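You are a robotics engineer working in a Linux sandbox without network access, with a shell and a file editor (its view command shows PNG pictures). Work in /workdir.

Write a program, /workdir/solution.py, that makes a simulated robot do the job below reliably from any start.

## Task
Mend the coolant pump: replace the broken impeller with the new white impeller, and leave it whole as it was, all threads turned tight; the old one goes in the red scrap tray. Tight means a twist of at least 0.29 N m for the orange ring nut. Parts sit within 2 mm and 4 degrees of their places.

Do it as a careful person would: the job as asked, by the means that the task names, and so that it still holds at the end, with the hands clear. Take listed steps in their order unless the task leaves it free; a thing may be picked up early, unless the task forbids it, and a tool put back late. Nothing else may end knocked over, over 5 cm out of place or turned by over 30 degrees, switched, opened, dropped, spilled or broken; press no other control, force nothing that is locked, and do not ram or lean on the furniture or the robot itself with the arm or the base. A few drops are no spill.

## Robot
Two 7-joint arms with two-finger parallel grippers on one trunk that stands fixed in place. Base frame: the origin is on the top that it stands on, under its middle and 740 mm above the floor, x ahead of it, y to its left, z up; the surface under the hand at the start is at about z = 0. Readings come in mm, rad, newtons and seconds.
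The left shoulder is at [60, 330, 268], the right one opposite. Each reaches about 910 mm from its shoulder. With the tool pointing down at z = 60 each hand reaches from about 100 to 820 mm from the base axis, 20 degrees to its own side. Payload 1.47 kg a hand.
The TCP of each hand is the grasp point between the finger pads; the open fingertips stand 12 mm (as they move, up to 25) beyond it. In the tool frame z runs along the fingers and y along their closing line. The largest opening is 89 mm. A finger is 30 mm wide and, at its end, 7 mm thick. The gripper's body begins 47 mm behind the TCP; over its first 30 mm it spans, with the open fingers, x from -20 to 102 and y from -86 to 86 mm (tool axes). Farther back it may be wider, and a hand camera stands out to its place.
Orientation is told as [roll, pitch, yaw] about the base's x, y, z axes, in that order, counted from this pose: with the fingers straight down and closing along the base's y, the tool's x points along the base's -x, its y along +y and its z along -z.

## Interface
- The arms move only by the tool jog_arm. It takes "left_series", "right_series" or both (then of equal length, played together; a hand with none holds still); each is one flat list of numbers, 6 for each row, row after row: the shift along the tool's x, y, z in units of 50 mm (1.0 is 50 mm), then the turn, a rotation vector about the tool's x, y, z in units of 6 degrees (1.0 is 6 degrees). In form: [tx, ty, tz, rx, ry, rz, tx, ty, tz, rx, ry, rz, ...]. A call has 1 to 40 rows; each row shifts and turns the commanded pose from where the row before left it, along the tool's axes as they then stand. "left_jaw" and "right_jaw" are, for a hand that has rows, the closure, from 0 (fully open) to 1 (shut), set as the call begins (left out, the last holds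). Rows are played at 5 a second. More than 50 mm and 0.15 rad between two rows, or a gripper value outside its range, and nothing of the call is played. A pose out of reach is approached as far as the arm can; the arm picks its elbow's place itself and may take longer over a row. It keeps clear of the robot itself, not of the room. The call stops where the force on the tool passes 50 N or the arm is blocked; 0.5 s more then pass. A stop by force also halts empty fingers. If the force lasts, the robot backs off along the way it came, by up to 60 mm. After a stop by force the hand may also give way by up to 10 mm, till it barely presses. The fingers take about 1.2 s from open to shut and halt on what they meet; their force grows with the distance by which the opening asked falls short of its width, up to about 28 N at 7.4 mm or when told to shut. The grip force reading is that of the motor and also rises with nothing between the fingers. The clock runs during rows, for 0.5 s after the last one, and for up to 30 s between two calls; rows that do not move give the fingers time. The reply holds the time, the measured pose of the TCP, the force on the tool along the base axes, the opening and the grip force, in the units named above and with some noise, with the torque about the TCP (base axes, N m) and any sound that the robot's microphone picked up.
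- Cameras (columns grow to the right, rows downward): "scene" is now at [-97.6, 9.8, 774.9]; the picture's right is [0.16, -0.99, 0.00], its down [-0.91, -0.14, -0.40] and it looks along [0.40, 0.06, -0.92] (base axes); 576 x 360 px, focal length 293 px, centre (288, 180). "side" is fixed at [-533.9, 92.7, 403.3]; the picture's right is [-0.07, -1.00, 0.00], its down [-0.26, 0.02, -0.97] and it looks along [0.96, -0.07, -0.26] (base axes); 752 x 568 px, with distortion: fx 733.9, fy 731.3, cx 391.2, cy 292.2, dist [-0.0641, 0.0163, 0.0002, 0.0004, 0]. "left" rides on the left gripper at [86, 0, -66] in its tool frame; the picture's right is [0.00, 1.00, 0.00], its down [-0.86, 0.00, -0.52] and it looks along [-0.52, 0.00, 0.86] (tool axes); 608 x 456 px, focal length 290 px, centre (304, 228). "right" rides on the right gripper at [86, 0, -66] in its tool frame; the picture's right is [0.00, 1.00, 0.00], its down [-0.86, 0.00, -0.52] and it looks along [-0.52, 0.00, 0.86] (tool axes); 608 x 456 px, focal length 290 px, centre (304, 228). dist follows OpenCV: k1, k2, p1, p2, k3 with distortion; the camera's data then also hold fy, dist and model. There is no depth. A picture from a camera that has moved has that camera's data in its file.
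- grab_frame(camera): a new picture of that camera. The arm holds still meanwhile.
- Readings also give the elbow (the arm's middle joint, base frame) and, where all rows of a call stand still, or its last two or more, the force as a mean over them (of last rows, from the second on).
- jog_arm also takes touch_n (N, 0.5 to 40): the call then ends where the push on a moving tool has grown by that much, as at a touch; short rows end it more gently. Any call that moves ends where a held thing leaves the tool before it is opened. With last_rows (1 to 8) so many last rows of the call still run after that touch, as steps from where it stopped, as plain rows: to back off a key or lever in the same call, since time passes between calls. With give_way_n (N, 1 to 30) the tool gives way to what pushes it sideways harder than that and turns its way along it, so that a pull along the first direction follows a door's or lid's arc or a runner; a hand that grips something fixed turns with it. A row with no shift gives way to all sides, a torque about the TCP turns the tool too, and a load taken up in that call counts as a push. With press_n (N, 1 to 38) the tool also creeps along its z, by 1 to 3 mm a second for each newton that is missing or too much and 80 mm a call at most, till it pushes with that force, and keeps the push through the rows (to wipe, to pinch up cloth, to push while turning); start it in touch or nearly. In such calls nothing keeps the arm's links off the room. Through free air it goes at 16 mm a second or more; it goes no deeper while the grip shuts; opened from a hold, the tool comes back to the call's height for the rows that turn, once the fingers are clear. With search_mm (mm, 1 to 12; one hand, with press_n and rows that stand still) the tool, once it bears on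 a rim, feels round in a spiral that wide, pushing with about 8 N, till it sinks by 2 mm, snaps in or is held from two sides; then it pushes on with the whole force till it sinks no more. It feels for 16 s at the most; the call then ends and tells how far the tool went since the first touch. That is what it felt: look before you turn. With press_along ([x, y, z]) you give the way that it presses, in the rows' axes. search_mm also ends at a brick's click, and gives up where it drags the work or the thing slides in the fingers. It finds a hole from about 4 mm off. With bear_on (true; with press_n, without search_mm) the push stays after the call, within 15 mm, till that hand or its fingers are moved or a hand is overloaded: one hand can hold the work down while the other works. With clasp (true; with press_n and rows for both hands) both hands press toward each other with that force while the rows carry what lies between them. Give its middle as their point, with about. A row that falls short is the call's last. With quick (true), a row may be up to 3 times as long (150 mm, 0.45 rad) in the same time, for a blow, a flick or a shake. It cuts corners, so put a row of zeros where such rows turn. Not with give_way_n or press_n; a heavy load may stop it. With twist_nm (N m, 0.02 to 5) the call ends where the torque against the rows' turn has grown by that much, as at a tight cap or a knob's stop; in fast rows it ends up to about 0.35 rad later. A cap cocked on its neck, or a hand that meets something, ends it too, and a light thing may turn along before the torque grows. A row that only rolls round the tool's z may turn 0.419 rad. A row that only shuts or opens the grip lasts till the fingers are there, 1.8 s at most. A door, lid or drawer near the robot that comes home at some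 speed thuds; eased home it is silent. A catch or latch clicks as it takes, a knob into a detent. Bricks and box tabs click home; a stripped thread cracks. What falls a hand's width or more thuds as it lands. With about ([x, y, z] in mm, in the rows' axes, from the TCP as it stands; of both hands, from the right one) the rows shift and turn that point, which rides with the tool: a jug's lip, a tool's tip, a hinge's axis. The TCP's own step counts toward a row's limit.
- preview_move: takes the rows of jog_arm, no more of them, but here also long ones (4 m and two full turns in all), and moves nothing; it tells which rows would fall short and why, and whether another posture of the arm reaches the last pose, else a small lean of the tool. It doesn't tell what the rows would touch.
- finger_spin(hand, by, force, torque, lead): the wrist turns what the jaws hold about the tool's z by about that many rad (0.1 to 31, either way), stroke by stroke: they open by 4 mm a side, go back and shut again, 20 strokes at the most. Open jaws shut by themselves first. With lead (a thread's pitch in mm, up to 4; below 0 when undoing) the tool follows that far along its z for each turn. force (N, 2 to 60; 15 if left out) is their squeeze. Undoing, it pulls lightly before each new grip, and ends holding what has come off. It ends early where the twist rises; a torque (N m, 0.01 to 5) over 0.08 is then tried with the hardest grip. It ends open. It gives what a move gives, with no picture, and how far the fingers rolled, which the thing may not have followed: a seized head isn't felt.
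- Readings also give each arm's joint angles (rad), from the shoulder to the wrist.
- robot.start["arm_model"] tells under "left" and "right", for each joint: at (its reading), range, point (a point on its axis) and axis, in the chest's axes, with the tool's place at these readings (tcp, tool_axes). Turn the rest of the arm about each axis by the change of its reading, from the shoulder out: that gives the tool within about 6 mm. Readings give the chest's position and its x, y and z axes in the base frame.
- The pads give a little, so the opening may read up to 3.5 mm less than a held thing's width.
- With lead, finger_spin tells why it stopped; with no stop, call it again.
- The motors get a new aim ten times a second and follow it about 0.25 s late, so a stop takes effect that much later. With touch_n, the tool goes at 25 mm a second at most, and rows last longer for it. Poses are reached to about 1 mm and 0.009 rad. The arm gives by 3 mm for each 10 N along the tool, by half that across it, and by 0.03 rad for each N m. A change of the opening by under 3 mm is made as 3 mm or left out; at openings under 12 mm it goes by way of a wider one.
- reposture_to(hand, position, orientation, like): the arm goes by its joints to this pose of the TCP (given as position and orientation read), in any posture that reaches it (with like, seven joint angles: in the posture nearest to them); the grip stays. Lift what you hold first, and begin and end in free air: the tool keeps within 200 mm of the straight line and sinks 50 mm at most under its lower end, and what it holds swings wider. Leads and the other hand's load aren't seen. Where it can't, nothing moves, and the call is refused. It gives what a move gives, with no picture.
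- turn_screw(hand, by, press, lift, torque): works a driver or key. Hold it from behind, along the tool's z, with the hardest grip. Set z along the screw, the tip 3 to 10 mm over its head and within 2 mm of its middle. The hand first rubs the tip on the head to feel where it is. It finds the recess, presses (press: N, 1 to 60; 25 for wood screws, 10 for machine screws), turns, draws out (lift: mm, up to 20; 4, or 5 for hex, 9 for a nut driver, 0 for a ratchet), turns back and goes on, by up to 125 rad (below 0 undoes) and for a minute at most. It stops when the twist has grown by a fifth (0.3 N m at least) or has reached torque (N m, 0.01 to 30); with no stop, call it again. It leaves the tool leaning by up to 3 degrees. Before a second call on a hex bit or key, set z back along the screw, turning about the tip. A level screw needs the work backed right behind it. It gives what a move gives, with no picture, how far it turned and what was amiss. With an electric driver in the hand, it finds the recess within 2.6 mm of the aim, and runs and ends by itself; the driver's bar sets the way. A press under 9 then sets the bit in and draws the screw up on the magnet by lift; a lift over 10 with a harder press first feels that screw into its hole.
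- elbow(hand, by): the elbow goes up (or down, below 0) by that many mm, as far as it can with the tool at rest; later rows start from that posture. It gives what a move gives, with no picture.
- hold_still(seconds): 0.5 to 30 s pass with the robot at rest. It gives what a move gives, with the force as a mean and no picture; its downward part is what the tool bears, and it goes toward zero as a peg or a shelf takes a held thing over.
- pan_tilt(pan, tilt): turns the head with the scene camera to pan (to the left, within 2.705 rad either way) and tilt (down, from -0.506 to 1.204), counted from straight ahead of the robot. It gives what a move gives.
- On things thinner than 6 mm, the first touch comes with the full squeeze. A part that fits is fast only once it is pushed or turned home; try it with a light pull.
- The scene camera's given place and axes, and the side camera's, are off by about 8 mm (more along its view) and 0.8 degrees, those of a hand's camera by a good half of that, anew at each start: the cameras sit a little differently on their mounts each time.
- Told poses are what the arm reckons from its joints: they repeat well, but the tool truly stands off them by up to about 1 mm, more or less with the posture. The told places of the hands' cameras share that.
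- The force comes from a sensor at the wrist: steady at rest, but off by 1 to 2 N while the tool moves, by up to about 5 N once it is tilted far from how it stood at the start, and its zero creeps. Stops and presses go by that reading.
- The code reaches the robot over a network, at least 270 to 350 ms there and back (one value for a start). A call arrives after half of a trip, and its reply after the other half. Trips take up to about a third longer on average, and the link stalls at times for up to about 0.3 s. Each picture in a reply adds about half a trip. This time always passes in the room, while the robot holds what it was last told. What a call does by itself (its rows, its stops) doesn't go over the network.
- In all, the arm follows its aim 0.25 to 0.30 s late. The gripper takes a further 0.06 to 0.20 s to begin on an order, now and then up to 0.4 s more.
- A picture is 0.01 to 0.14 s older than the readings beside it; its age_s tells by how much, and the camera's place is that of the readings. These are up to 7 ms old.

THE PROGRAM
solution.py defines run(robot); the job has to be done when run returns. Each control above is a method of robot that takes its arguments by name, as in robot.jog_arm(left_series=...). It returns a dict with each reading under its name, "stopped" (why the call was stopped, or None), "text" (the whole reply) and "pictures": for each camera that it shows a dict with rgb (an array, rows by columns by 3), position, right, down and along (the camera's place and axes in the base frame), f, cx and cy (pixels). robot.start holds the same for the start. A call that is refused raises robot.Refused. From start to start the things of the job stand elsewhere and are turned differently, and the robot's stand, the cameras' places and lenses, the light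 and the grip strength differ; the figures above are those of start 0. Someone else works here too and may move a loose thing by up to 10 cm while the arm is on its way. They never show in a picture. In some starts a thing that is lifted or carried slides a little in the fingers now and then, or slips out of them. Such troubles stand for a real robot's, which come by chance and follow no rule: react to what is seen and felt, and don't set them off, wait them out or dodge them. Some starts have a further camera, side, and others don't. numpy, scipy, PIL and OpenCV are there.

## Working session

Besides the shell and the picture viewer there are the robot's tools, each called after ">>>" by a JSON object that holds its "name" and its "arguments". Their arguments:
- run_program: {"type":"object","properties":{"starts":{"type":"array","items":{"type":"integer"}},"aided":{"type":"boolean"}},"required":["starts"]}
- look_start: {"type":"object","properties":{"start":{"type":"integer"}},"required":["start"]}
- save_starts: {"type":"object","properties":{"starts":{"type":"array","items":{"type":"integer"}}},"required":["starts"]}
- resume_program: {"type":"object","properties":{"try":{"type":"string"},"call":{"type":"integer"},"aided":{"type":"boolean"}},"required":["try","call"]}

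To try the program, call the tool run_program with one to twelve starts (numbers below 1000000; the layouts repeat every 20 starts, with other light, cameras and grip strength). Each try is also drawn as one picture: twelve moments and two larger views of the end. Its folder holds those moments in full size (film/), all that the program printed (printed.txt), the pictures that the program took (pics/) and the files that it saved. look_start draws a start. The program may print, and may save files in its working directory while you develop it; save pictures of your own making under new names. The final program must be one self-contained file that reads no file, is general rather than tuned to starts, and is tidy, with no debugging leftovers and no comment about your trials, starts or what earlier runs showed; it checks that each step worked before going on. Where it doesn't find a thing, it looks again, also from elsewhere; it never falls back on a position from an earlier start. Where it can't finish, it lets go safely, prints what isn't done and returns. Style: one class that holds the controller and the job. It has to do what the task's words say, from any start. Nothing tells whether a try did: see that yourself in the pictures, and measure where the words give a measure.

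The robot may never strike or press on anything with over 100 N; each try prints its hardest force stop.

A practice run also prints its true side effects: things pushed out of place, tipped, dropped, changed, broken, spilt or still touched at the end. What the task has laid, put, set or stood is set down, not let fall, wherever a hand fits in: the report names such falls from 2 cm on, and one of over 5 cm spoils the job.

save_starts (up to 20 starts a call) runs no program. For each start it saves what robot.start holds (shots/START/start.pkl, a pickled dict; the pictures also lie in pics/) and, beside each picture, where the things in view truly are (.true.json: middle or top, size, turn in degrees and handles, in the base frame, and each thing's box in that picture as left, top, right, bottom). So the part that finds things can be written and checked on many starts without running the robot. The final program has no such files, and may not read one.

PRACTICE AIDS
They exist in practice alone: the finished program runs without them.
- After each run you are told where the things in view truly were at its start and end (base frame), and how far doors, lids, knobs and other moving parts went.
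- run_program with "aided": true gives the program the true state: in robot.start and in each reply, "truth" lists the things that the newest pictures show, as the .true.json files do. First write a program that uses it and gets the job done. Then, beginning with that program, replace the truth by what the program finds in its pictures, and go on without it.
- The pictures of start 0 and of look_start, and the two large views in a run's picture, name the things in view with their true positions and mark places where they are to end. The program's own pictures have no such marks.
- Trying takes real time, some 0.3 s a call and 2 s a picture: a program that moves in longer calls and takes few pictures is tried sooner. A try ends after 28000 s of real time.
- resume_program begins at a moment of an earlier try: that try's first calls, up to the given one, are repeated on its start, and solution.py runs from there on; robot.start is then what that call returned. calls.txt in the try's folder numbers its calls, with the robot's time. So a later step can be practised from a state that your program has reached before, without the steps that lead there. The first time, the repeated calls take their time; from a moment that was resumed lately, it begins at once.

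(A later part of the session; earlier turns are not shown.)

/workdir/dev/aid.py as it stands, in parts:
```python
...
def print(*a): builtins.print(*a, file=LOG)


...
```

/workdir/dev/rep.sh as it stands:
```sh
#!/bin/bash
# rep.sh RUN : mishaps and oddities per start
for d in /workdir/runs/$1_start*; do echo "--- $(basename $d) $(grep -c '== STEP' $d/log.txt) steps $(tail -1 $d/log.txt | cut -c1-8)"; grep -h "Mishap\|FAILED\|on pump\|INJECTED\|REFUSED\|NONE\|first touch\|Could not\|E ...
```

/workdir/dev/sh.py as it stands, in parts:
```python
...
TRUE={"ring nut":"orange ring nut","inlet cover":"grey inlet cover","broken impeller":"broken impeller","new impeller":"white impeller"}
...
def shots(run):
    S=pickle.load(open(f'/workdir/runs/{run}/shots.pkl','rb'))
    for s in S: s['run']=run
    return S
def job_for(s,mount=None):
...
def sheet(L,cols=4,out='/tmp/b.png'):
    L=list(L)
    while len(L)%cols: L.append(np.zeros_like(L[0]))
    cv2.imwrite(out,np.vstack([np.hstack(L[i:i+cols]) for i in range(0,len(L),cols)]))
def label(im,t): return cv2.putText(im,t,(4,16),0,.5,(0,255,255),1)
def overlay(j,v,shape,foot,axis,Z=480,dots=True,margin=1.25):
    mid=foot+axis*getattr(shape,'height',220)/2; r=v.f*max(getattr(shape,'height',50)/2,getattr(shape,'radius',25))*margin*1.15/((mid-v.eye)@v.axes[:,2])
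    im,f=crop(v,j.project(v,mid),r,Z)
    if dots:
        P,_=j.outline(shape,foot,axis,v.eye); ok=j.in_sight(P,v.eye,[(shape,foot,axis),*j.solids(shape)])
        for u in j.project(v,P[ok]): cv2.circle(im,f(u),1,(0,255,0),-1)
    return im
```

```bash
cd /workdir && cp dev/main.py solution.py && N=16 W=170 dev/rep.sh 016
```

```text
--- 016_start0 16 steps cpu 57.9
#117 t=208 spot FAILED new impeller [0.05, 0.05] mid [ 102. -180.   27.] tilt 0/0 err [  8.7 -82.7  -0.3]
Mishap: the new impeller is not where it was.
#137 t=244 INJECTED DROP new impeller [ 95.  -96.1 106.2   2.4  -0.1]
Mishap: the new impeller slipped out of the fingers.
#180 t=314 INJECTED DROP inlet cover [224.5   2.6 184.4   1.9   0.1]
Mishap: the inlet cover slipped out of the fingers.
#186 t=321 on pump False inlet cover [0.26, 0.41, 0.25, 0.47] False
--- 016_start1 11 steps cpu 116.
#104 t=191 INJECTED DROP broken impeller [173.3 -14.6 220.3  -1.8   0. ]
Mishap: the broken impeller slipped out of the fingers.
#110 t=198 on pump True broken impeller [0.19, 0.4, 0.46, 0.5] mid [155. -25. 106.] tilt 19/21 err [ -1.5  -8.4 -21.5]
#113 t=208 spot FAILED broken impeller [0.29, 0.14] mid [155. -25. 106.] tilt 19/21 err [ -1.5  -8.4 -21.5]
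Mishap: the broken impeller is not where it was.
#118 t=212 on pump False broken impeller [0.29, 0.37, 0.36, 0.36] False
#142 t=282 travel left NONE cpu 0.2
#142 t=282 travel left NONE cpu 0.2
#142 t=282 travel left NONE cpu 0.2
#142 t=282 travel left NONE cpu 0.2
#180 t=367 travel right NONE cpu 0.1
#184 t=381 travel right NONE cpu 0.1
#200 t=420 travel right NONE cpu 0.1
#200 t=420 travel right NONE cpu 0.1
#213 t=454 travel right NONE cpu 0.2
#217 t=464 travel right NONE cpu 0.1
--- 016_start10 21 steps cpu 45.6
#126 t=234 INJECTED DROP new impeller [272.5 -35.9 182.7  -0.4   0. ]
Mishap: the new impeller slipped out of the fingers.
#132 t=240 on pump True new impeller [0.29, 0.43, 0.43, 0.53] mid [200.  66. 142.] tilt 3/0 err [-73.7 102.8 115.2]
#135 t=245 spot FAILED new impeller [0.06, 0.44] mid [200.  66. 142.] tilt 3/0 err [-73.7 102.8 115.2]
Mishap: the new impeller is not where it was.
#138 t=248 on pump True new impeller [0.29, 0.44, 0.44, 0.51] mid [202.  66. 135.] tilt 16/0 err [-71.6 103.4 107.8]
#141 t=255 spot FAILED new impeller [0.16, 0.48] mid [202.  66. 135.] tilt 16/0 err [-71.6 103.4 107.8]
Mishap: the new impeller is not where it was.
#146 t=260 on pump True new impeller [0.29, 0.43, 0.45, 0.52] mid [204.  67. 134.] tilt 16/0 err [-69.9 104.3 107.2]
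#149 t=265 spot FAILED new impeller [0.18, 0.47] mid [204.  67. 134.] tilt 16/0 err [-69.9 104.3 107.2]
Mishap: the new impeller is not where it was.
#154 t=269 on pump True new impeller [0.28, 0.42, 0.42, 0.51] mid [201.  66. 140.] tilt 3/0 err [-72.6 103.3 113.4]
#157 t=276 spot FAILED new impeller [0.15, 0.4] mid [201.  66. 140.] tilt 3/0 err [-72.6 103.3 113.4]
Mishap: the new impeller is not where it was.
#160 t=278 on pump True new impeller [0.23, 0.44, 0.45, 0.53] mid [202.  66. 134.] tilt 15/0 err [-71.6 102.7 107.4]
#163 t=284 spot FAILED new impeller [0.19, 0.49] mid [202.  66. 134.] tilt 15/0 err [-71.6 102.7 107.4]
--- 016_start13 22 steps cpu 105.
#126 t=222 INJECTED DROP new impeller [219.5  58.9 191.6  -3.   -0. ]
Mishap: the new impeller slipped out of the fingers.
#134 t=230 on pump True new impeller [0.19, 0.4, 0.48, 0.48] mid [226.  57. 129.] tilt 14/14 err [ 1.8 -0.3  2.3]
   #176 jog_arm: the left tool went since the first touch: [-0.8, 0.2, -0.2]
#191 t=342 INJECTED DROP ring nut [179.9 -41.7 195.9  -3.    0.1]
Mishap: the ring nut slipped out of the fingers.
#197 t=348 on pump False ring nut [0.54, 0.44, 0.43, 0.39] False
Mishap: the ring nut slipped out of the fingers.
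Mishap: the ring nut slipped out of the fingers.
Mishap: the ring nut slipped out of the fingers.
Could not bring the ring nut to the pump. Not done: the ring nut is not set in the pump; the ring nut is not tightened.
--- 016_start15 14 steps cpu 38.3
#89 t=169 INJECTED DROP inlet cover [ 300.1 -147.1  199.6   -0.2   -0.1]
Mishap: the inlet cover slipped out of the fingers.
Mishap: the broken impeller slipped out of the fingers.
#114 t=208 on pump True broken impeller [0.77, 0.66, 0.47, 0.53] mid [170. -49. 111.] tilt 0/0 err [-0.3  0.9 -0.2]
Mishap: the broken impeller slipped out of the fingers.
#133 t=245 travel right NONE cpu 0.2
Mishap: there is no clear way to the broken impeller.
#133 t=245 travel right NONE cpu 0.2
Mishap: there is no clear way to the broken impeller.
#133 t=245 travel right NONE cpu 0.2
Mishap: there is no clear way to the broken impeller.
#133 t=245 travel right NONE cpu 0.2
Mishap: there is no clear way to the broken impeller.
Could not bring the broken impeller to the tray. Not done: the broken impeller is not set in the tray; the new impeller is not set in the pump; the inlet cover is not set
--- 016_start16 15 steps cpu 62.3
#60 t=116 INJECTED DROP ring nut [264.   44.8 218.8  -1.6   0.1]
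Mishap: the ring nut slipped out of the fingers.
#66 t=122 on pump False ring nut [0.48, 0.6, 0.44, 0.52] False
#119 t=219 spot FAILED new impeller [0.12, 0.13] mid [131.  69.  27.] tilt 0/0 err [-36.1 -92.4  -0.4]
Mishap: the new impeller is not where it was.
#165 t=306 INJECTED DROP inlet cover [254.   37.6 191.2   1.6  -0. ]
Mishap: the inlet cover slipped out of the fingers.
#171 t=312 on pump False inlet cover [0.45, 0.26, 0.37, 0.31] False
--- 016_start19 12 steps cpu 50.4
#60 t=120 INJECTED DROP ring nut [276.7  55.6 219.3  -1.2   0. ]
Mishap: the ring nut slipped out of the fingers.
#81 t=157 INJECTED DROP inlet cover [224.7 -22.  212.6  -2.2  -0.1]
Mishap: the inlet cover slipped out of the fingers.
#87 t=163 on pump False inlet cover [0.34, 0.48, 0.43, 0.5] False
--- 016_start2 14 steps cpu 43.2
#122 t=220 INJECTED DROP broken impeller [236.3  47.2 210.4   2.7  -0. ]
Mishap: the broken impeller slipped out of the fingers.
#128 t=226 on pump True broken impeller [0.67, 0.51, 0.62, 0.47] mid [226.  56. 111.] tilt 0/0 err [ 0.3 -0.2  0.2]
#184 t=331 INJECTED DROP inlet cover [233.8 -88.9  93.9   0.6  -0. ]
Mishap: the inlet cover slipped out of the fingers.
--- 016_start3 22 steps cpu 55.3
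#60 t=118 INJECTED DROP ring nut [238.4  53.7 217.3  -0.9   0. ]
Mishap: the ring nut slipped out of the fingers.
#66 t=125 on pump False ring nut [0.44, 0.35, 0.43, 0.54] False
#100 t=190 spot FAILED broken impeller [0.52, 0.38] mid [169.  -0. 110.] tilt 0/0 err [-0.5 -0.1 -0.8]
Mishap: the broken impeller is not where it was.
#105 t=195 on pump True broken impeller [0.5, 0.46, 0.38, 0.39] mid [170.  -0. 110.] tilt 0/0 err [-0.4 -0.4 -0.6]
#111 t=206 spot FAILED broken impeller [0.46, 0.38] mid [169.   0. 110.] tilt 0/0 err [-0.6  0.  -0.6]
Mishap: the broken impeller is not where it was.
#116 t=211 on pump True broken impeller [0.53, 0.44, 0.45, 0.42] mid [169.  -0. 110.] tilt 0/0 err [-0.5 -0.2 -0.6]
#122 t=222 spot FAILED broken impeller [0.5, 0.38] mid [170.  -0. 110.] tilt 0/0 err [-0.4 -0.1 -0.7]
Mishap: the broken impeller is not where it was.
#127 t=227 on pump True broken impeller [0.49, 0.37, 0.41, 0.36] mid [169.  -0. 110.] tilt 0/0 err [-0.5 -0.2 -0.6]
#133 t=238 spot FAILED broken impeller [0.49, 0.39] mid [170.  -0. 111.] tilt 0/0 err [-0.4 -0.4 -0.4]
Mishap: the broken impeller is not where it was.
#138 t=243 on pump True broken impeller [0.52, 0.42, 0.43, 0.44] mid [170.  -0. 111.] tilt 0/0 err [-0.5 -0.3 -0.4]
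#144 t=255 spot FAILED broken impeller [0.43, 0.32] mid [169.  -0. 110.] tilt 0/0 err [-0.5 -0.2 -1.1]
--- 016_start4 18 steps cpu 57.9
#104 t=186 INJECTED DROP broken impeller [216.5  40.8 206.4   2.6  -0. ]
Mishap: the broken impeller slipped out of the fingers.
#110 t=192 on pump False broken impeller [0.29, 0.46, 0.59, 0.55] False
Mishap: the tray is not where it was.
#176 t=321 INJECTED DROP new impeller [120.4 112.1  97.6   0.5   0.1]
Mishap: the new impeller slipped out of the fingers.
#203 t=374 lower FAILED high 33.4 F [0.1 0.6 1. ]
#209 t=381 load FAILED new impeller [0.33, 0.05] slid [0. 0. 0.] mid [156. -15. 167.] tilt 0/14 err [10.  15.1 -3.4]
#211 t=385 lower FAILED high 33.2 F [0.1 0.8 0.5]
#217 t=392 load FAILED new impeller [0.35, 0.05] slid [-27.4  -0.6 -11.8] mid [147. -27. 174.] tilt 28/14 err [1.1 2.4 5.4]
#219 t=397 lower FAILED high 23.6 F [-0.5 -0.2  0.3]
Mishap: the new impeller does not go down to its place.
   #253 jog_arm: the left tool went since the first touch: [-0.3, 1.6, -17.6] / stopped in row 2 (left hand): it sank and bears again, or is held from two sides; the comm
   #276 jog_arm: the left tool went since the first touch: [-0.1, 1.2, -3.9] / stopped in row 2 (left hand): it sank and bears again, or is held from two sides; the comma
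   #299 jog_arm: the left tool went since the first touch: [0.2, 1.0, -2.2] / stopped in row 2 (left hand): it sank and bears again, or is held from two sides; the comman
--- 016_start5 13 steps cpu 45.4
#82 t=146 INJECTED DROP inlet cover [280.4  26.2 199.9  -1.8  -0. ]
Mishap: the inlet cover slipped out of the fingers.
#169 t=296 INJECTED DROP ring nut [265.8 -54.   66.9  -0.2   0. ]
Mishap: the ring nut slipped out of the fingers.
--- 016_start8 12 steps cpu 26.3
#126 t=230 INJECTED DROP new impeller [187.9 -37.9 190.2   2.8   0.2]
Mishap: the new impeller slipped out of the fingers.
#132 t=237 on pump False new impeller [0.26, 0.44, 0.41, 0.59] False
#138 t=250 travel right NONE cpu 0.0
Mishap: there is no clear way to the new impeller.
#138 t=250 travel right NONE cpu 0.0
Mishap: there is no clear way to the new impeller.
#138 t=250 travel right NONE cpu 0.0
Mishap: there is no clear way to the new impeller.
#138 t=250 travel right NONE cpu 0.0
Mishap: there is no clear way to the new impeller.
Could not bring the new impeller to the pump. Not done: the new impeller is not set in the pump; the inlet cover is not set in the pump; the ring nut is not set in the pu
```

>>> {"name": "run_program", "arguments": {"starts": [101,106,107,109,111,112], "aided": false}}

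```text
start 101: the program ran to its end; ended at 516 s after 306 calls; force stops 0; side effects: none; picture: runs/017_start101/film.png
truly, at the start (base frame, mm): white impeller middle [162.0, 111.0, 27.0], turned 162.0 degrees; grey inlet cover middle [156.0, -14.0, 135.0], turned -135.0 degrees; orange ring nut middle [156.0, -14.0, 120.0], turned -135.0 degrees; red scrap tray top [311.0, 142.0, 4.0], turned -135.0 degrees; red scrap tray middle [311.0, 142.0, 15.0], turned -135.0 degrees; leaflet middle [562.0, 28.0, 133.0], turned -130.0 degrees
truly, at the end (base frame, mm): white impeller middle [156.0, -14.0, 111.0], turned 162.0 degrees; grey inlet cover middle [156.0, -14.0, 135.0], turned 141.0 degrees; orange ring nut middle [156.0, -14.0, 120.0], turned -118.0 degrees; broken impeller middle [308.0, 144.0, 31.0], turned -134.0 degrees; red scrap tray top [311.0, 142.0, 4.0], turned -135.0 degrees
Mishap: the inlet cover slipped out of the fingers.
The pump is mended and the broken impeller is in the scrap tray.

start 106: the program ran to its end; ended at 462 s after 288 calls; force stops 0; side effects: none; picture: runs/017_start106/film.png
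truly, at the start (base frame, mm): white impeller middle [173.0, -124.0, 27.0], turned 177.0 degrees; grey inlet cover middle [156.0, -14.0, 135.0], turned -135.0 degrees; orange ring nut middle [156.0, -14.0, 120.0], turned -135.0 degrees; red scrap tray top [311.0, 142.0, 4.0], turned -135.0 degrees; red scrap tray middle [311.0, 142.0, 15.0], turned -135.0 degrees; leaflet middle [598.0, 107.0, 133.0], turned -123.0 degrees
truly, at the end (base frame, mm): white impeller middle [155.0, -14.0, 111.0], turned 177.0 degrees; grey inlet cover middle [155.0, -14.0, 135.0], turned 104.0 degrees; orange ring nut middle [156.0, -14.0, 120.0], turned -180.0 degrees; broken impeller middle [312.0, 140.0, 31.0], turned -135.0 degrees; red scrap tray top [311.0, 142.0, 4.0], turned -135.0 degrees
The pump is mended and the broken impeller is in the scrap tray.

start 107: the program ran to its end; ended at 494 s after 290 calls; force stops 0; side effects: none; picture: runs/017_start107/film.png
truly, at the start (base frame, mm): white impeller middle [151.0, 103.0, 27.0], turned 39.0 degrees; grey inlet cover middle [156.0, -14.0, 135.0], turned -135.0 degrees; orange ring nut middle [156.0, -14.0, 120.0], turned -135.0 degrees; red scrap tray top [311.0, 141.0, 4.0], turned -135.0 degrees; leaflet middle [571.0, 20.0, 133.0], turned -123.0 degrees; red scrap tray middle [311.0, 141.0, 15.0], turned -135.0 degrees
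truly, at the end (base frame, mm): white impeller middle [155.0, -15.0, 111.0], turned 69.0 degrees; grey inlet cover middle [156.0, -14.0, 135.0], turned -135.0 degrees; orange ring nut middle [156.0, -14.0, 120.0], turned -22.0 degrees; broken impeller middle [309.0, 140.0, 31.0], turned -133.0 degrees; red scrap tray top [311.0, 141.0, 4.0], turned -135.0 degrees
The pump is mended and the broken impeller is in the scrap tray.

start 109: the program ran to its end; ended at 491 s after 289 calls; force stops 0; side effects: none; picture: runs/017_start109/film.png
truly, at the start (base frame, mm): white impeller middle [231.0, -103.0, 27.0], turned -12.0 degrees; grey inlet cover middle [170.0, 0.0, 135.0], turned -90.0 degrees; orange ring nut middle [170.0, 0.0, 120.0], turned -90.0 degrees; red scrap tray top [170.0, 220.0, 4.0], turned -90.0 degrees; leaflet middle [404.0, 376.0, 133.0], turned -81.0 degrees
truly, at the end (base frame, mm): white impeller middle [170.0, 0.0, 111.0], turned -8.0 degrees; grey inlet cover middle [170.0, 0.0, 135.0], turned 152.0 degrees; orange ring nut middle [170.0, 0.0, 120.0], turned -126.0 degrees; broken impeller middle [168.0, 220.0, 31.0], turned -60.0 degrees; red scrap tray top [170.0, 220.0, 4.0], turned -90.0 degrees
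The pump is mended and the broken impeller is in the scrap tray.

start 111: the program ran to its end; ended at 468 s after 287 calls; force stops 0; side effects: none; picture: runs/017_start111/film.png
truly, at the start (base frame, mm): white impeller middle [61.0, 82.0, 27.0], turned 72.0 degrees; grey inlet cover middle [226.0, 57.0, 135.0], turned -135.0 degrees; orange ring nut middle [226.0, 57.0, 120.0], turned -135.0 degrees; red scrap tray top [382.0, 212.0, 4.0], turned -135.0 degrees; leaflet middle [622.0, 60.0, 133.0], turned -131.0 degrees; red scrap tray middle [382.0, 212.0, 15.0], turned -135.0 degrees
truly, at the end (base frame, mm): white impeller middle [226.0, 57.0, 111.0], turned 72.0 degrees; grey inlet cover middle [226.0, 56.0, 135.0], turned -135.0 degrees; orange ring nut middle [226.0, 57.0, 120.0], turned -156.0 degrees; broken impeller middle [381.0, 212.0, 31.0], turned -135.0 degrees; red scrap tray top [382.0, 212.0, 4.0], turned -135.0 degrees
The pump is mended and the broken impeller is in the scrap tray.

start 112: the program ran to its end; ended at 466 s after 288 calls; force stops 0; side effects: none; picture: runs/017_start112/film.png
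truly, at the start (base frame, mm): white impeller middle [230.0, -70.0, 27.0], turned -135.0 degrees; grey inlet cover middle [156.0, -14.0, 135.0], turned -135.0 degrees; orange ring nut middle [156.0, -14.0, 120.0], turned -135.0 degrees; red scrap tray top [311.0, 142.0, 4.0], turned -135.0 degrees; leaflet middle [545.0, 3.0, 133.0], turned -119.0 degrees; red scrap tray middle [311.0, 142.0, 15.0], turned -135.0 degrees
truly, at the end (base frame, mm): white impeller middle [156.0, -14.0, 111.0], turned -135.0 degrees; grey inlet cover middle [156.0, -15.0, 135.0], turned -135.0 degrees; orange ring nut middle [156.0, -14.0, 120.0], turned -120.0 degrees; broken impeller middle [308.0, 140.0, 31.0], turned -135.0 degrees; red scrap tray top [311.0, 142.0, 4.0], turned -135.0 degrees
The pump is mended and the broken impeller is in the scrap tray.
```

View /workdir/runs/017_start101/film.png

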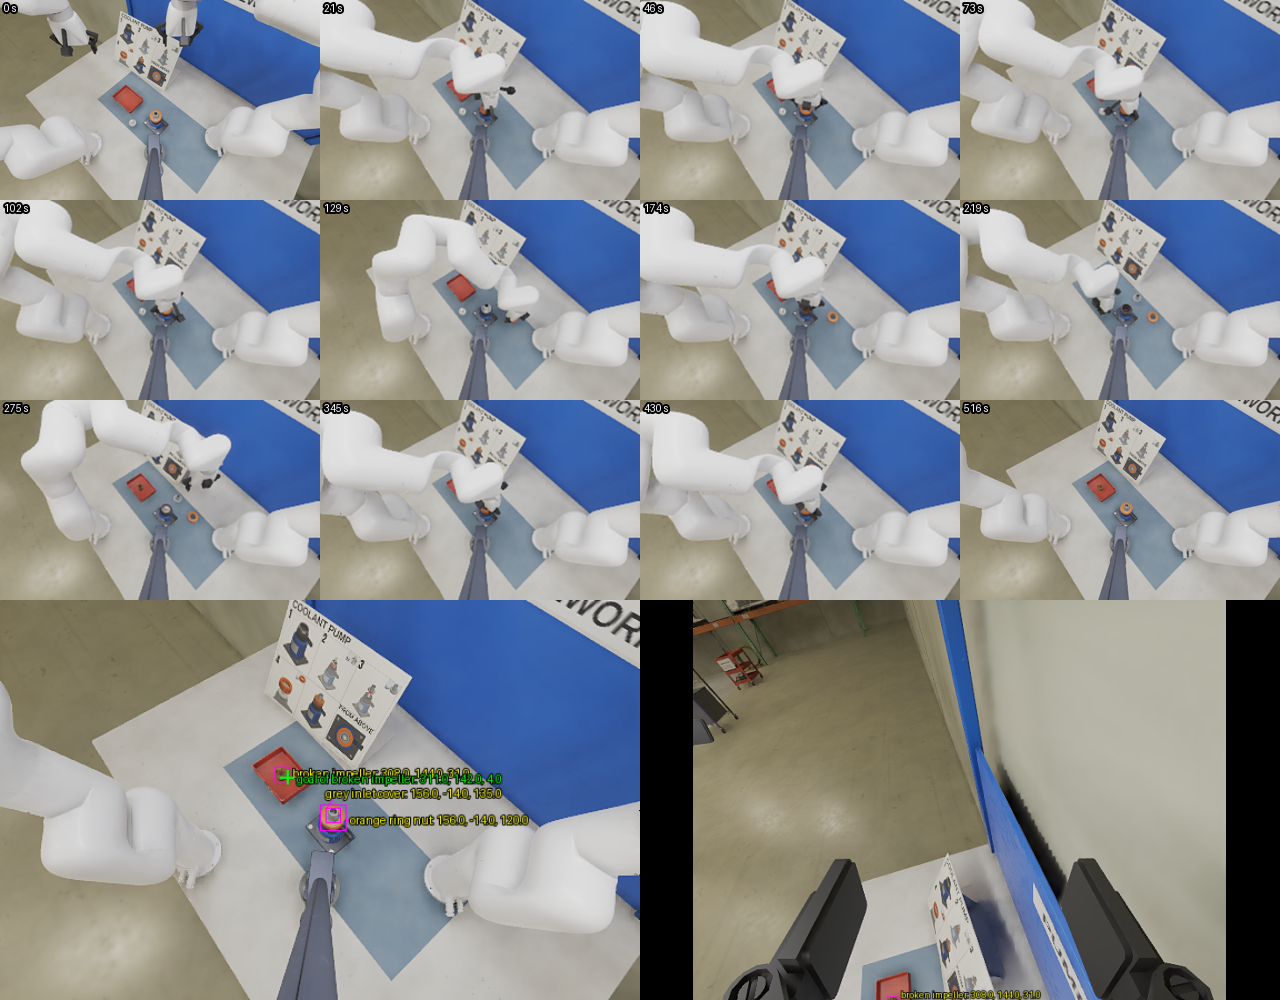

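```bash
cd /workdir && cp dev/main.py dev/main_v2c.py && cat dev/sh.py dev/t_fit.py && grep -v "^   #" runs/016_start3/log.txt | sed -n 1,60p | cut -c1-200
```

```text
import sys,pickle,glob,cv2,numpy as np,importlib.util
from types import SimpleNamespace
np.set_printoptions(precision=2,suppress=True,linewidth=200)
sp=importlib.util.spec_from_file_location('main','/workdir/dev/main.py'); M=importlib.util.module_from_spec(sp); sp.loader.exec_module(M)
TRUE={"ring nut":"orange ring nut","inlet cover":"grey inlet cover","broken impeller":"broken impeller","new impeller":"white impeller"}
START=pickle.load(open('/workdir/shots/0/start.pkl','rb'))
def shots(run):
    S=pickle.load(open(f'/workdir/runs/{run}/shots.pkl','rb'))
    for s in S: s['run']=run
    return S
def job_for(s,mount=None):
    j=M.PumpRepair(SimpleNamespace(start=START)); j.state=s['state']; j.mount=dict(mount or s['mount']); j.pump=s['pump']; j.housing.foot=s['pump']
    if s['camera']!='scene': j.hand=s['camera']
    if 'world' in s: vars(j).update(pickle.loads(s['world']))
    for p in j.parts:
        p.foot,p.axis,p.place=s['parts'][p.name]
        if s['held'] and s['held'][0]==p.name: j.held=p; p.in_hand=s['held'][1]
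    pic=dict(s['picture']); pic['rgb']=cv2.imdecode(pic['rgb'],1)
    return j,j.develop(pic,s['camera'])
def crop(v,c,r,Z=480,g=.8):
    s=Z/2/r
    return cv2.warpAffine((255*(v.rgb[:,:,::-1]/255.)**g).astype(np.uint8),np.array([[s,0,Z/2-s*c[0]],[0,s,Z/2-s*c[1]]]),(Z,Z),flags=cv2.INTER_CUBIC),(lambda u:tuple(np.round((u-c)*s+Z/2).astype(int).tolist()))
def sheet(L,cols=4,out='/tmp/b.png'):
    L=list(L)
    while len(L)%cols: L.append(np.zeros_like(L[0]))
    cv2.imwrite(out,np.vstack([np.hstack(L[i:i+cols]) for i in range(0,len(L),cols)]))
def label(im,t): return cv2.putText(im,t,(4,16),0,.5,(0,255,255),1)
def overlay(j,v,shape,foot,axis,Z=480,dots=True,margin=1.25):
    mid=foot+axis*getattr(shape,'height',220)/2; r=v.f*max(getattr(shape,'height',50)/2,getattr(shape,'radius',25))*margin*1.15/((mid-v.eye)@v.axes[:,2])
    im,f=crop(v,j.project(v,mid),r,Z)
    if dots:
        P,_=j.outline(shape,foot,axis,v.eye); ok=j.in_sight(P,v.eye,[(shape,foot,axis),*j.solids(shape)])
        for u in j.project(v,P[ok]): cv2.circle(im,f(u),1,(0,255,0),-1)
    return im
# replay spot / spot_on_pump on saved shots:  t_fit.py RUN...
import sys; sys.path.insert(0,'/workdir/dev')
from sh import *
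UP=M.UP; R={}; bad=[]
for run in sys.argv[1:]:
    seen={}
    for s in shots(run):
        if s['camera']=='scene' or not s['mount'] or s['held'] or not {'reach_for','put','screw_on'}&set(s['by'][-2:]): continue
        j,v=job_for(s)
        c=[p for p in j.parts if p.foot is not None and np.linalg.norm((p.foot-v.tcp)[:2])<40 and TRUE[p.name] in s['truth']]
        if not c: continue
        p=max(c,key=lambda p:p.seat+50*(p is j.nut)); t=s['truth'][TRUE[p.name]]; key=(p.name,'pump' if t['centre'][2]>90 else 'low')
        seen[key]=seen.get(key,0)+1
        if seen[key]>4 or t['tilt']>3: continue
        true=np.array(t['centre'])-UP*p.height/2
        if np.linalg.norm(p.foot-true)>4: p.foot,p.axis=true+(1,-1,1),UP
        sc=[]; o=j.settle; j.settle=lambda *a,**k:(sc.append(o(*a,**k)),sc[-1])[1]
        for fn in ['spot']+['spot_on_pump']*(key[1]=='pump' and seen[key]==1):
            sc.clear(); ok=getattr(j,fn)(v,p); err=p.foot+p.axis*p.height/2-t['centre']; tilt=np.degrees(np.arccos(min(1,p.axis[2])))
            if not ok or np.abs(err).max()>2 or tilt>t['tilt']+2.5: print('BAD',run,s['n'],fn,key,ok,err,round(tilt),[round(float(x[0]),2) for x in sc]); bad.append(label(overlay(j,v,p,p.foot,p.axis,400),f"{run} {s['n']}"))
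            else: R.setdefault((*key,fn),[]).append(np.r_[err,tilt,sc[0][0]])
        if key[1]=='pump' and seen[key]==1:      # the same picture, asked for a part that is not there
            for q in j.parts:
                if q.foot is not None and not j.at_pump(q.foot):
                    keep=q.foot; q.foot=None; sc.clear()
                    if j.spot_on_pump(v,q): print('FALSE',run,s['n'],q.name,'with',p.name,q.foot.round(),[round(float(x[0]),2) for x in sc]); bad.append(label(overlay(j,v,q,q.foot,q.axis,400),f"{run} {s['n']} false"))
                    q.foot,q.axis=keep,UP
for k in sorted(R): a=np.array(R[k]); print(k,len(a),'mean',a.mean(0),'sd',a.std(0)[:4],'min',a[:,-1].min().round(2))
if bad: sheet(bad[:12],4,f'/tmp/b{len(sys.argv[1])%2}.png')
#0 t=0 == STEP find the pump and the tray
#4 t=9 tray True [184. 224.   0.] 90 None
#7 t=18 travel right [177.  -2. 215.] [-109.    0.] cpu 0.1
#17 t=29 mount [-2.25 -2.03 -3.17] [5.38 0.9  0.38] pump [169.43  -0.11   0.  ] [170.0, 0.0, 120.0]
#17 t=29 == STEP find the new impeller
#19 t=34 travel right [109.  -0. 280.] [51.  0.] cpu 0.3
#20 t=34 scan new impeller [0.77] mid [ 194. -133.   27.] tilt 0/0 err [-0.8  0.3 -0.4]
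#22 t=38 travel right [ 271. -133.  170.] [-9.  0.] cpu 0.3
#23 t=38 scan new impeller [0.36, 0.89] mid [ 195. -133.   26.] tilt 0/0 err [ 0.3 -0.1 -0.6]
#23 t=38 == STEP bring the ring nut to the bench
#25 t=44 travel right [169.  -0. 136.] [-39.   0.] cpu 0.2
#26 t=44 spot ring nut [0.85] mid [169.  -0. 120.] tilt 0/0 err [-0.8 -0.2 -0.5]
#29 t=48 spot ring nut [0.86] mid [169.  -0. 120.] tilt 0/0 err [-0.7 -0.2 -0.2]
#37 t=64 roll 5.40 stop=False z 137.9 F [-0.1 -1.4  1.8] T -0.04
#43 t=79 roll 5.40 stop=False z 139.4 F [ 0.8  0.2 -0.2] T 0.06
#49 t=95 roll 5.40 stop=False z 141.4 F [-2.8 -0.4  0.6] T -0.02
#55 t=108 roll 4.61 stop=False z 141.9 F [ 0.6  0.3 -0.3] T 0.0
#60 t=118 travel right [239.  54. 218.] [-49.   2.] cpu 0.1
#60 t=118 INJECTED DROP ring nut [238.4  53.7 217.3  -0.9   0. ]
Mishap: the ring nut slipped out of the fingers.
#63 t=123 == STEP find the ring nut
#65 t=125 travel right [169.  -0. 200.] [-49.   0.] cpu 0.1
#66 t=125 on pump False ring nut [0.44, 0.35, 0.43, 0.54] False
#68 t=135 travel right [355.  60. 280.] [-169.    0.] cpu 0.2
#69 t=135 scan ring nut [0.86, 0.86] mid [209.  62.   9.] tilt 180/169 err [-3.1 -0.9 -5.1]
#71 t=141 travel right [209. 139. 170.] [-169.    0.] cpu 0.2
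#72 t=141 scan ring nut [0.78, 0.79] mid [210.  61.  10.] tilt 180/169 err [-1.7 -1.7 -4.1]
#72 t=141 == STEP bring the inlet cover to the bench
#74 t=148 travel right [169.  -0. 153.] [-169.    0.] cpu 0.7
#75 t=148 spot inlet cover [0.71, 0.37] mid [169.  -0. 134.] tilt 0/0 err [-0.5 -0.2 -0.6]
#78 t=154 spot inlet cover [0.75] mid [169.  -0. 134.] tilt 0/0 err [-0.7 -0.1 -0.8]
#80 t=157 closed inlet cover 22.5 [-0.14  0.   39.57] F [0.3 0.8 0.2]
#84 t=165 travel right [292.  62.  40.] [-169.   -0.] cpu 0.7
#87 t=168 load inlet cover [0.8, 0.8] slid [ 0.3 -0.3 -0.1] mid [293.  62.  50.] tilt 0/0 err [-0.2  1.4 -0.8]
#91 t=175 lowered high -0.6 F [0.1 0.2 0.3]
#94 t=179 spot inlet cover [0.73] mid [292.  60.  20.] tilt 0/0 err [-0.8  0.2 -0.6]
#94 t=179 == STEP bring the broken impeller to the tray
#96 t=185 travel right [169.  -0. 147.] [-169.    0.] cpu 0.7
#97 t=185 spot broken impeller [0.46, 0.38] mid [169.  -0. 110.] tilt 0/0 err [-0.5 -0.1 -0.8]
#100 t=190 spot FAILED broken impeller [0.52, 0.38] mid [169.  -0. 110.] tilt 0/0 err [-0.5 -0.1 -0.8]
Mishap: the broken impeller is not where it was.
#102 t=193 == STEP find the broken impeller
#104 t=195 travel right [169.  -0. 200.] [-169.    0.] cpu 0.0
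#105 t=195 on pump True broken impeller [0.5, 0.46, 0.38, 0.39] mid [170.  -0. 110.] tilt 0/0 err [-0.4 -0.4 -0.6]
#105 t=195 == STEP bring the broken impeller to the tray
#107 t=202 travel right [170.  -0. 147.] [-169.    0.] cpu 0.2
#108 t=202 spot broken impeller [0.5, 0.39] mid [169.   0. 110.] tilt 0/0 err [-0.6  0.  -0.6]
#111 t=206 spot FAILED broken impeller [0.46, 0.38] mid [169.   0. 110.] tilt 0/0 err [-0.6  0.  -0.6]
Mishap: the broken impeller is not where it was.
#113 t=209 == STEP find the broken impeller
#115 t=211 travel right [169.  -0. 200.] [-169.    0.] cpu 0.1
#116 t=211 on pump True broken impeller [0.53, 0.44, 0.45, 0.42] mid [169.  -0. 110.] tilt 0/0 err [-0.5 -0.2 -0.6]
#116 t=211 == STEP bring the broken impeller to the tray
#118 t=218 travel right [169.  -0. 147.] [-169.    0.] cpu 0.1
#119 t=218 spot broken impeller [0.45, 0.35] mid [170.  -0. 110.] tilt 0/0 err [-0.4 -0.1 -0.7]
#122 t=222 spot FAILED broken impeller [0.5, 0.38] mid [170.  -0. 110.] tilt 0/0 err [-0.4 -0.1 -0.7]
Mishap: the broken impeller is not where it was.
#124 t=225 == STEP find the broken impeller
#126 t=227 travel right [169.  -0. 200.] [-169.    0.] cpu 0.1
#127 t=227 on pump True broken impeller [0.49, 0.37, 0.41, 0.36] mid [169.  -0. 110.] tilt 0/0 err [-0.5 -0.2 -0.6]
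```

```bash
cd /workdir && cat > /tmp/v1.py <<'E'
import sys; sys.path.insert(0,'/workdir/dev')
from sh import *
L=[]
for run,ns,name in (('016_start3',(97,100,105),'broken impeller'),('016_start1',(110,113,118),'broken impeller'),('016_start10',(132,135),'new impeller')):
    for s in shots(run):
        if s['n'] in ns:
            j,v=job_for(s); p=[p for p in j.parts if p.name==name][0]
            im=overlay(j,v,p,j.pump+M.UP*95,M.UP,400,dots=False,margin=1.6)
            L.append(label(im,f"{run} {s['n']}")); print(run,s['n'],s['truth'].get(TRUE[name]))
sheet(L,4)
E
python3 /tmp/v1.py
```

```text
016_start3 97 {'name': 'broken impeller', 'centre': [170.0, 0.0, 111.0], 'size': [38.0, 38.0, 53.0], 'yaw': -90.0, 'tilt': 0, 'foot_top_z': [84.0, 137.0]}
016_start3 100 {'name': 'broken impeller', 'centre': [170.0, 0.0, 111.0], 'size': [38.0, 38.0, 53.0], 'yaw': -90.0, 'tilt': 0, 'foot_top_z': [84.0, 137.0]}
016_start3 105 {'name': 'broken impeller', 'centre': [170.0, 0.0, 111.0], 'size': [38.0, 38.0, 53.0], 'yaw': -90.0, 'tilt': 0, 'foot_top_z': [84.0, 137.0]}
016_start1 110 {'name': 'broken impeller', 'centre': [156.0, -17.0, 127.0], 'size': [38.0, 38.0, 53.0], 'yaw': -78.0, 'tilt': 21, 'foot_top_z': [95.0, 159.0]}
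016_start1 113 {'name': 'broken impeller', 'centre': [156.0, -17.0, 127.0], 'size': [38.0, 38.0, 53.0], 'yaw': -78.0, 'tilt': 21, 'foot_top_z': [95.0, 159.0]}
016_start1 118 {'name': 'broken impeller', 'centre': [156.0, -17.0, 127.0], 'size': [38.0, 38.0, 53.0], 'yaw': -78.0, 'tilt': 21, 'foot_top_z': [95.0, 159.0]}
016_start10 132 {'name': 'white impeller', 'centre': [274.0, -37.0, 27.0], 'size': [38.0, 38.0, 53.0], 'yaw': 168.0, 'tilt': 0, 'foot_top_z': [0.0, 53.0]}
016_start10 135 {'name': 'white impeller', 'centre': [274.0, -37.0, 27.0], 'size': [38.0, 38.0, 53.0], 'yaw': 168.0, 'tilt': 0, 'foot_top_z': [0.0, 53.0]}
```

View /tmp/b.png

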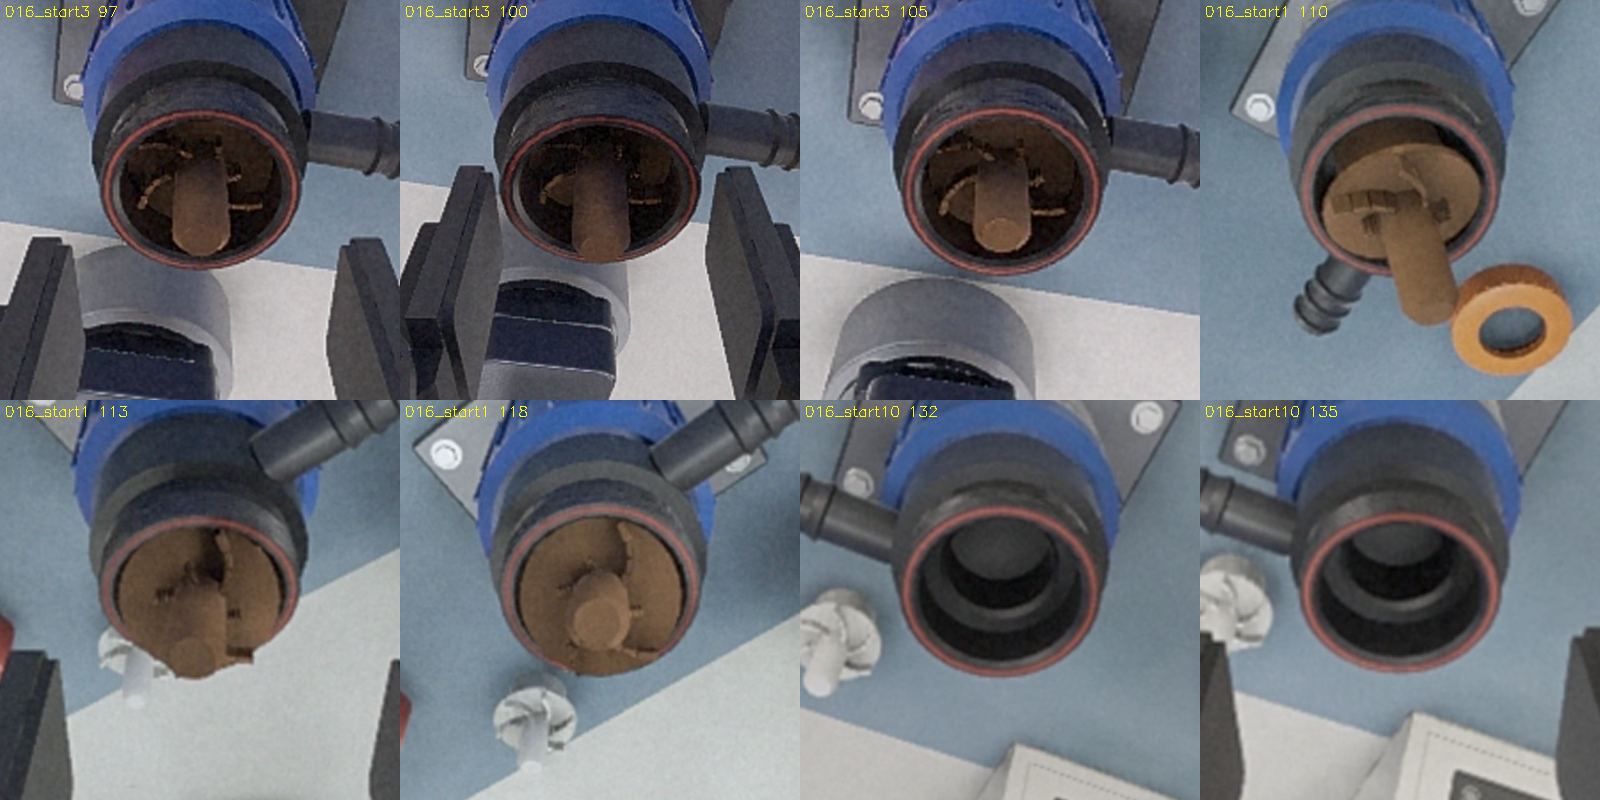

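```bash
cd /workdir && grep -v "^   #" runs/016_start13/log.txt | sed -n '/INJECTED DROP ring/,$p' | cut -c1-170 | head -60; grep -v "^   #" runs/016_start15/log.txt | tail -32 | cut -c1-170| head -24;  grep -v "^   #" runs/016_start8/log.txt | tail -22 | cut -c1-170 | head -12
```

```text
#191 t=342 INJECTED DROP ring nut [179.9 -41.7 195.9  -3.    0.1]
Mishap: the ring nut slipped out of the fingers.
#194 t=346 == STEP find the ring nut
#196 t=348 travel left [226.  57. 200.] [-174.    0.] cpu 0.2
#197 t=348 on pump False ring nut [0.54, 0.44, 0.43, 0.39] False
#199 t=357 travel left [196. -33. 280.] [-175.    0.] cpu 0.3
#200 t=357 scan ring nut [0.95, 0.95] mid [168. -37.   9.] tilt 180/180 err [-0.3 -0.3 -0.4]
#202 t=363 travel left [ 168. -114.  170.] [-175.    0.] cpu 0.2
#203 t=363 scan ring nut [0.96, 0.96] mid [168. -37.   8.] tilt 180/180 err [-0.3  0.1 -0.8]
#203 t=363 == STEP bring the ring nut to the pump
#205 t=377 travel left [168. -36.  28.] [-265.  -26.] cpu 2.0
#206 t=377 spot ring nut [0.93] mid [168. -38.   9.] tilt 180/180 err [-0.4 -0.9 -0.1]
#209 t=383 spot ring nut [0.89] mid [168. -38.   9.] tilt 180/180 err [-0.2 -1.4 -0. ]
#211 t=387 closed ring nut 57.7 [ 5.41 -0.    8.53] F [-0.2  0.1  0.6]
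#215 t=399 travel left [ 114. -145.   31.] [ 6. 57.] cpu 2.5
#218 t=401 load ring nut [0.96, 0.96] slid [-0.3 -0.1 -0. ] mid [  95. -147.   60.] tilt 97/97 err [-0.3  0.2  0.7]
#222 t=408 lowered high 0.7 F [-0.7  0.   0.5]
#225 t=412 spot ring nut [0.92] mid [ 100. -145.   30.] tilt 90/90 err [-0.3  0.4  0.7]
#225 t=412 == STEP bring the ring nut to the pump
#227 t=419 travel left [ 100. -145.   39.] [6. 0.] cpu 0.1
#228 t=419 spot ring nut [0.92] mid [  99. -145.   29.] tilt 90/90 err [-0.6  0.3 -0.1]
#231 t=425 spot ring nut [0.95] mid [  99. -145.   29.] tilt 90/90 err [-0.6  0.4 -0.2]
#233 t=429 closed ring nut 57.7 [-8.14  0.    8.97] F [-0.5  0.2  0.7]
Mishap: the ring nut slipped out of the fingers.
#238 t=439 == STEP find the ring nut
#240 t=442 travel left [ 166. -123.  280.] [6. 0.] cpu 0.2
#241 t=442 scan ring nut [0.77, 0.77] mid [154. -84.  29.] tilt 90/90 err [ 0.5 -0.2  0.1]
#243 t=448 travel left [231. -84. 170.] [5. 0.] cpu 0.2
#244 t=448 scan ring nut [0.88] mid [153. -85.  30.] tilt 90/90 err [-1.1 -0.6  0.6]
#244 t=448 == STEP bring the ring nut to the pump
#246 t=456 travel left [151. -85.  38.] [  7. -17.] cpu 0.2
#247 t=456 spot ring nut [0.91] mid [154. -84.  29.] tilt 90/90 err [-0.3 -0.3 -0.3]
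#250 t=461 spot ring nut [0.93] mid [153. -84.  29.] tilt 90/90 err [-1.1 -0.2  0.1]
#252 t=465 closed ring nut 56.7 [-8.26  0.   11.72] F [-0.4  0.4  0. ]
#256 t=474 travel left [ 153. -132.   38.] [  7. -17.] cpu 1.9
#259 t=476 load ring nut [0.92, 0.92] slid [0.3 0.1 0.7] mid [ 155. -132.   58.] tilt 90/90 err [-0.8  0.4 -1. ]
#263 t=484 lowered high -0.8 F [-1.   0.2  0.6]
#266 t=487 spot ring nut [0.91] mid [ 156. -132.   28.] tilt 90/90 err [-0.4 -0.3  0.1]
#266 t=487 == STEP bring the ring nut to the pump
#268 t=492 travel left [ 153. -133.   37.] [  7. -17.] cpu 0.1
#269 t=492 spot ring nut [0.9] mid [ 156. -132.   28.] tilt 90/90 err [-0.5 -0.1  0.1]
#272 t=498 spot ring nut [0.93] mid [ 155. -132.   29.] tilt 90/90 err [-0.8 -0.   0.5]
#274 t=502 closed ring nut 56.7 [-8.42  0.   11.44] F [-0.4  0.2  0.3]
Mishap: the ring nut slipped out of the fingers.
#279 t=512 == STEP find the ring nut
#281 t=515 travel left [ 166. -123.  280.] [7. 0.] cpu 0.2
#282 t=515 scan ring nut [0.95, 0.95] mid [ 108. -138.    9.] tilt 180/180 err [-0.  -0.5 -0.4]
#284 t=521 travel left [ 108. -138.  170.] [7. 0.] cpu 0.3
#285 t=521 scan ring nut [0.96, 0.96] mid [ 108. -138.    8.] tilt 180/180 err [-0.1 -0.5 -0.7]
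#285 t=521 == STEP bring the ring nut to the pump
#287 t=535 travel left [ 113. -137.   28.] [ 7. 43.] cpu 0.5
#288 t=535 spot ring nut [0.96] mid [ 107. -137.    9.] tilt 180/180 err [-0.6 -0.4 -0.3]
#291 t=541 spot ring nut [0.94] mid [ 107. -137.    9.] tilt 180/180 err [-0.7 -0.4  0.4]
#293 t=545 closed ring nut 57.7 [-2.72  0.   11.66] F [-0.3 -0.1  0. ]
#297 t=555 travel left [275. -53.  38.] [ 37. -40.] cpu 2.1
#300 t=558 load ring nut [0.77, 0.77] slid [0.2 0.  0.1] mid [290. -42.  60.] tilt 97/97 err [-0.7 -0.7 -0.4]
#304 t=565 lowered high -0.2 F [-0.6  1.   0.6]
#307 t=569 spot ring nut [0.87] mid [287. -43.  29.] tilt 90/90 err [ 0.2  0.3 -0.5]
#307 t=569 == STEP bring the ring nut to the pump
#309 t=576 travel left [292. -39.  35.] [37. 43.] cpu 0.1
#104 t=195 spot broken impeller [0.72] mid [170. -49. 110.] tilt 0/0 err [-0.3  1.  -0.5]
#106 t=199 closed broken impeller 12.7 [-0.11  0.   63.21] F [-0.2 -0.3  0.4]
Mishap: the broken impeller slipped out of the fingers.
#111 t=206 == STEP find the broken impeller
#113 t=208 travel right [170. -49. 200.] [-13.   0.] cpu 0.0
#114 t=208 on pump True broken impeller [0.77, 0.66, 0.47, 0.53] mid [170. -49. 111.] tilt 0/0 err [-0.3  0.9 -0.2]
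#114 t=208 == STEP bring the broken impeller to the tray
#116 t=216 travel right [170. -49. 148.] [-14.   0.] cpu 0.2
#117 t=216 spot broken impeller [0.76] mid [170. -49. 110.] tilt 0/0 err [-0.3  0.8 -0.6]
#120 t=220 spot broken impeller [0.68] mid [170. -49. 111.] tilt 0/0 err [-0.3  0.8 -0.2]
#122 t=224 closed broken impeller 12.7 [-0.13 -0.   63.35] F [0.3 0.2 0.9]
Mishap: the broken impeller slipped out of the fingers.
#127 t=236 == STEP find the broken impeller
#129 t=240 travel right [296.  71. 280.] [-119.    0.] cpu 0.2
#130 t=240 scan broken impeller [0.74] mid [135.  65.  20.] tilt 75/75 err [-0.   2.  -0.1]
#132 t=245 travel right [135. 142. 170.] [-119.    0.] cpu 0.2
#133 t=245 scan broken impeller [0.37, 0.72] mid [135.  65.  20.] tilt 75/75 err [-0.4  1.6 -0.2]
#133 t=245 == STEP bring the broken impeller to the tray
#133 t=245 travel right NONE cpu 0.2
Mishap: there is no clear way to the broken impeller.
#133 t=245 == STEP bring the broken impeller to the tray
#133 t=245 travel right NONE cpu 0.2
Mishap: there is no clear way to the broken impeller.
#133 t=245 == STEP bring the broken impeller to the tray
#129 t=234 == STEP find the new impeller
#131 t=237 travel right [170.   0. 200.] [162.   0.] cpu 0.0
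#132 t=237 on pump False new impeller [0.26, 0.44, 0.41, 0.59] False
#134 t=244 travel right [230. -60. 280.] [282.   0.] cpu 0.3
#135 t=244 scan new impeller [0.44, 0.65] mid [420. -34.  17.] tilt 121/121 err [ 0.7  0.5 -0.8]
#137 t=250 travel right [ 420. -111.  170.] [-78.   0.] cpu 0.2
#138 t=250 scan new impeller [0.53, 0.78] mid [420. -35.  17.] tilt 121/121 err [ 0.6 -0.1 -1.2]
#138 t=250 == STEP bring the new impeller to the pump
#138 t=250 travel right NONE cpu 0.0
Mishap: there is no clear way to the new impeller.
#138 t=250 == STEP bring the new impeller to the pump
#138 t=250 travel right NONE cpu 0.0
```

```bash
cd /workdir && cat > /tmp/v2.py <<'E'
import sys; sys.path.insert(0,'/workdir/dev')
from sh import *
L=[]
for run,k in (('016_start13',-3),('016_start13',-1),('016_start15',-1),('016_start8',-1)):
    s=shots(run)[k]; j,v=job_for(s); L.append(label(v.rgb[:,:,::-1].copy(),f"{run} {s['n']}")); print(run,s['n'],s['by'],{k:(o['centre'],o['tilt'],o['yaw']) for k,o in s['truth'].items()})
sheet(L,2)
E
python3 /tmp/v2.py
```

```text
016_start13 339 ['bring', 'put', 'put', 'carry'] {'white impeller': ([227.0, 56.0, 111.0], 0, 146.0), 'grey inlet cover': ([226.0, 56.0, 135.0], 0, -133.0), 'orange ring nut': ([291.0, -41.0, 93.0], 97, 133.0), 'broken impeller': ([380.0, 208.0, 31.0], 0, -135.0), 'red scrap tray': ([382.0, 212.0, 15.0], 0, -135.0), 'leaflet': ([596.0, 116.0, 133.0], 0, -132.0)}
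016_start13 348 ['attempt', 'bring', 'put', 'put'] {'white impeller': ([227.0, 56.0, 111.0], 0, 146.0), 'grey inlet cover': ([226.0, 56.0, 135.0], 0, -133.0), 'orange ring nut': ([288.0, -43.0, 29.0], 90, 131.0), 'broken impeller': ([380.0, 208.0, 31.0], 0, -135.0), 'red scrap tray': ([382.0, 212.0, 15.0], 0, -135.0), 'leaflet': ([596.0, 116.0, 133.0], 0, -132.0)}
016_start15 133 ['look_for', '<genexpr>', 'sweep', 'follow_up'] {'white impeller': ([181.0, -161.0, 27.0], 0, -61.0), 'grey inlet cover': ([302.0, -148.0, 21.0], 0, -113.0), 'orange ring nut': ([292.0, 101.0, 9.0], 0, -40.0), 'broken impeller': ([135.0, 63.0, 20.0], 75, 97.0), 'red scrap tray': ([170.0, 170.0, 15.0], 0, -90.0), 'leaflet': ([446.0, 292.0, 133.0], 0, -72.0)}
016_start8 138 ['look_for', '<genexpr>', 'sweep', 'follow_up'] {'white impeller': ([419.0, -35.0, 18.0], 121, 168.0), 'grey inlet cover': ([289.0, 52.0, 21.0], 0, -150.0), 'orange ring nut': ([289.0, 157.0, 9.0], 0, -68.0), 'leaflet': ([427.0, 282.0, 133.0], 0, -63.0), 'red scrap tray': ([170.0, 220.0, 15.0], 0, -90.0)}
```

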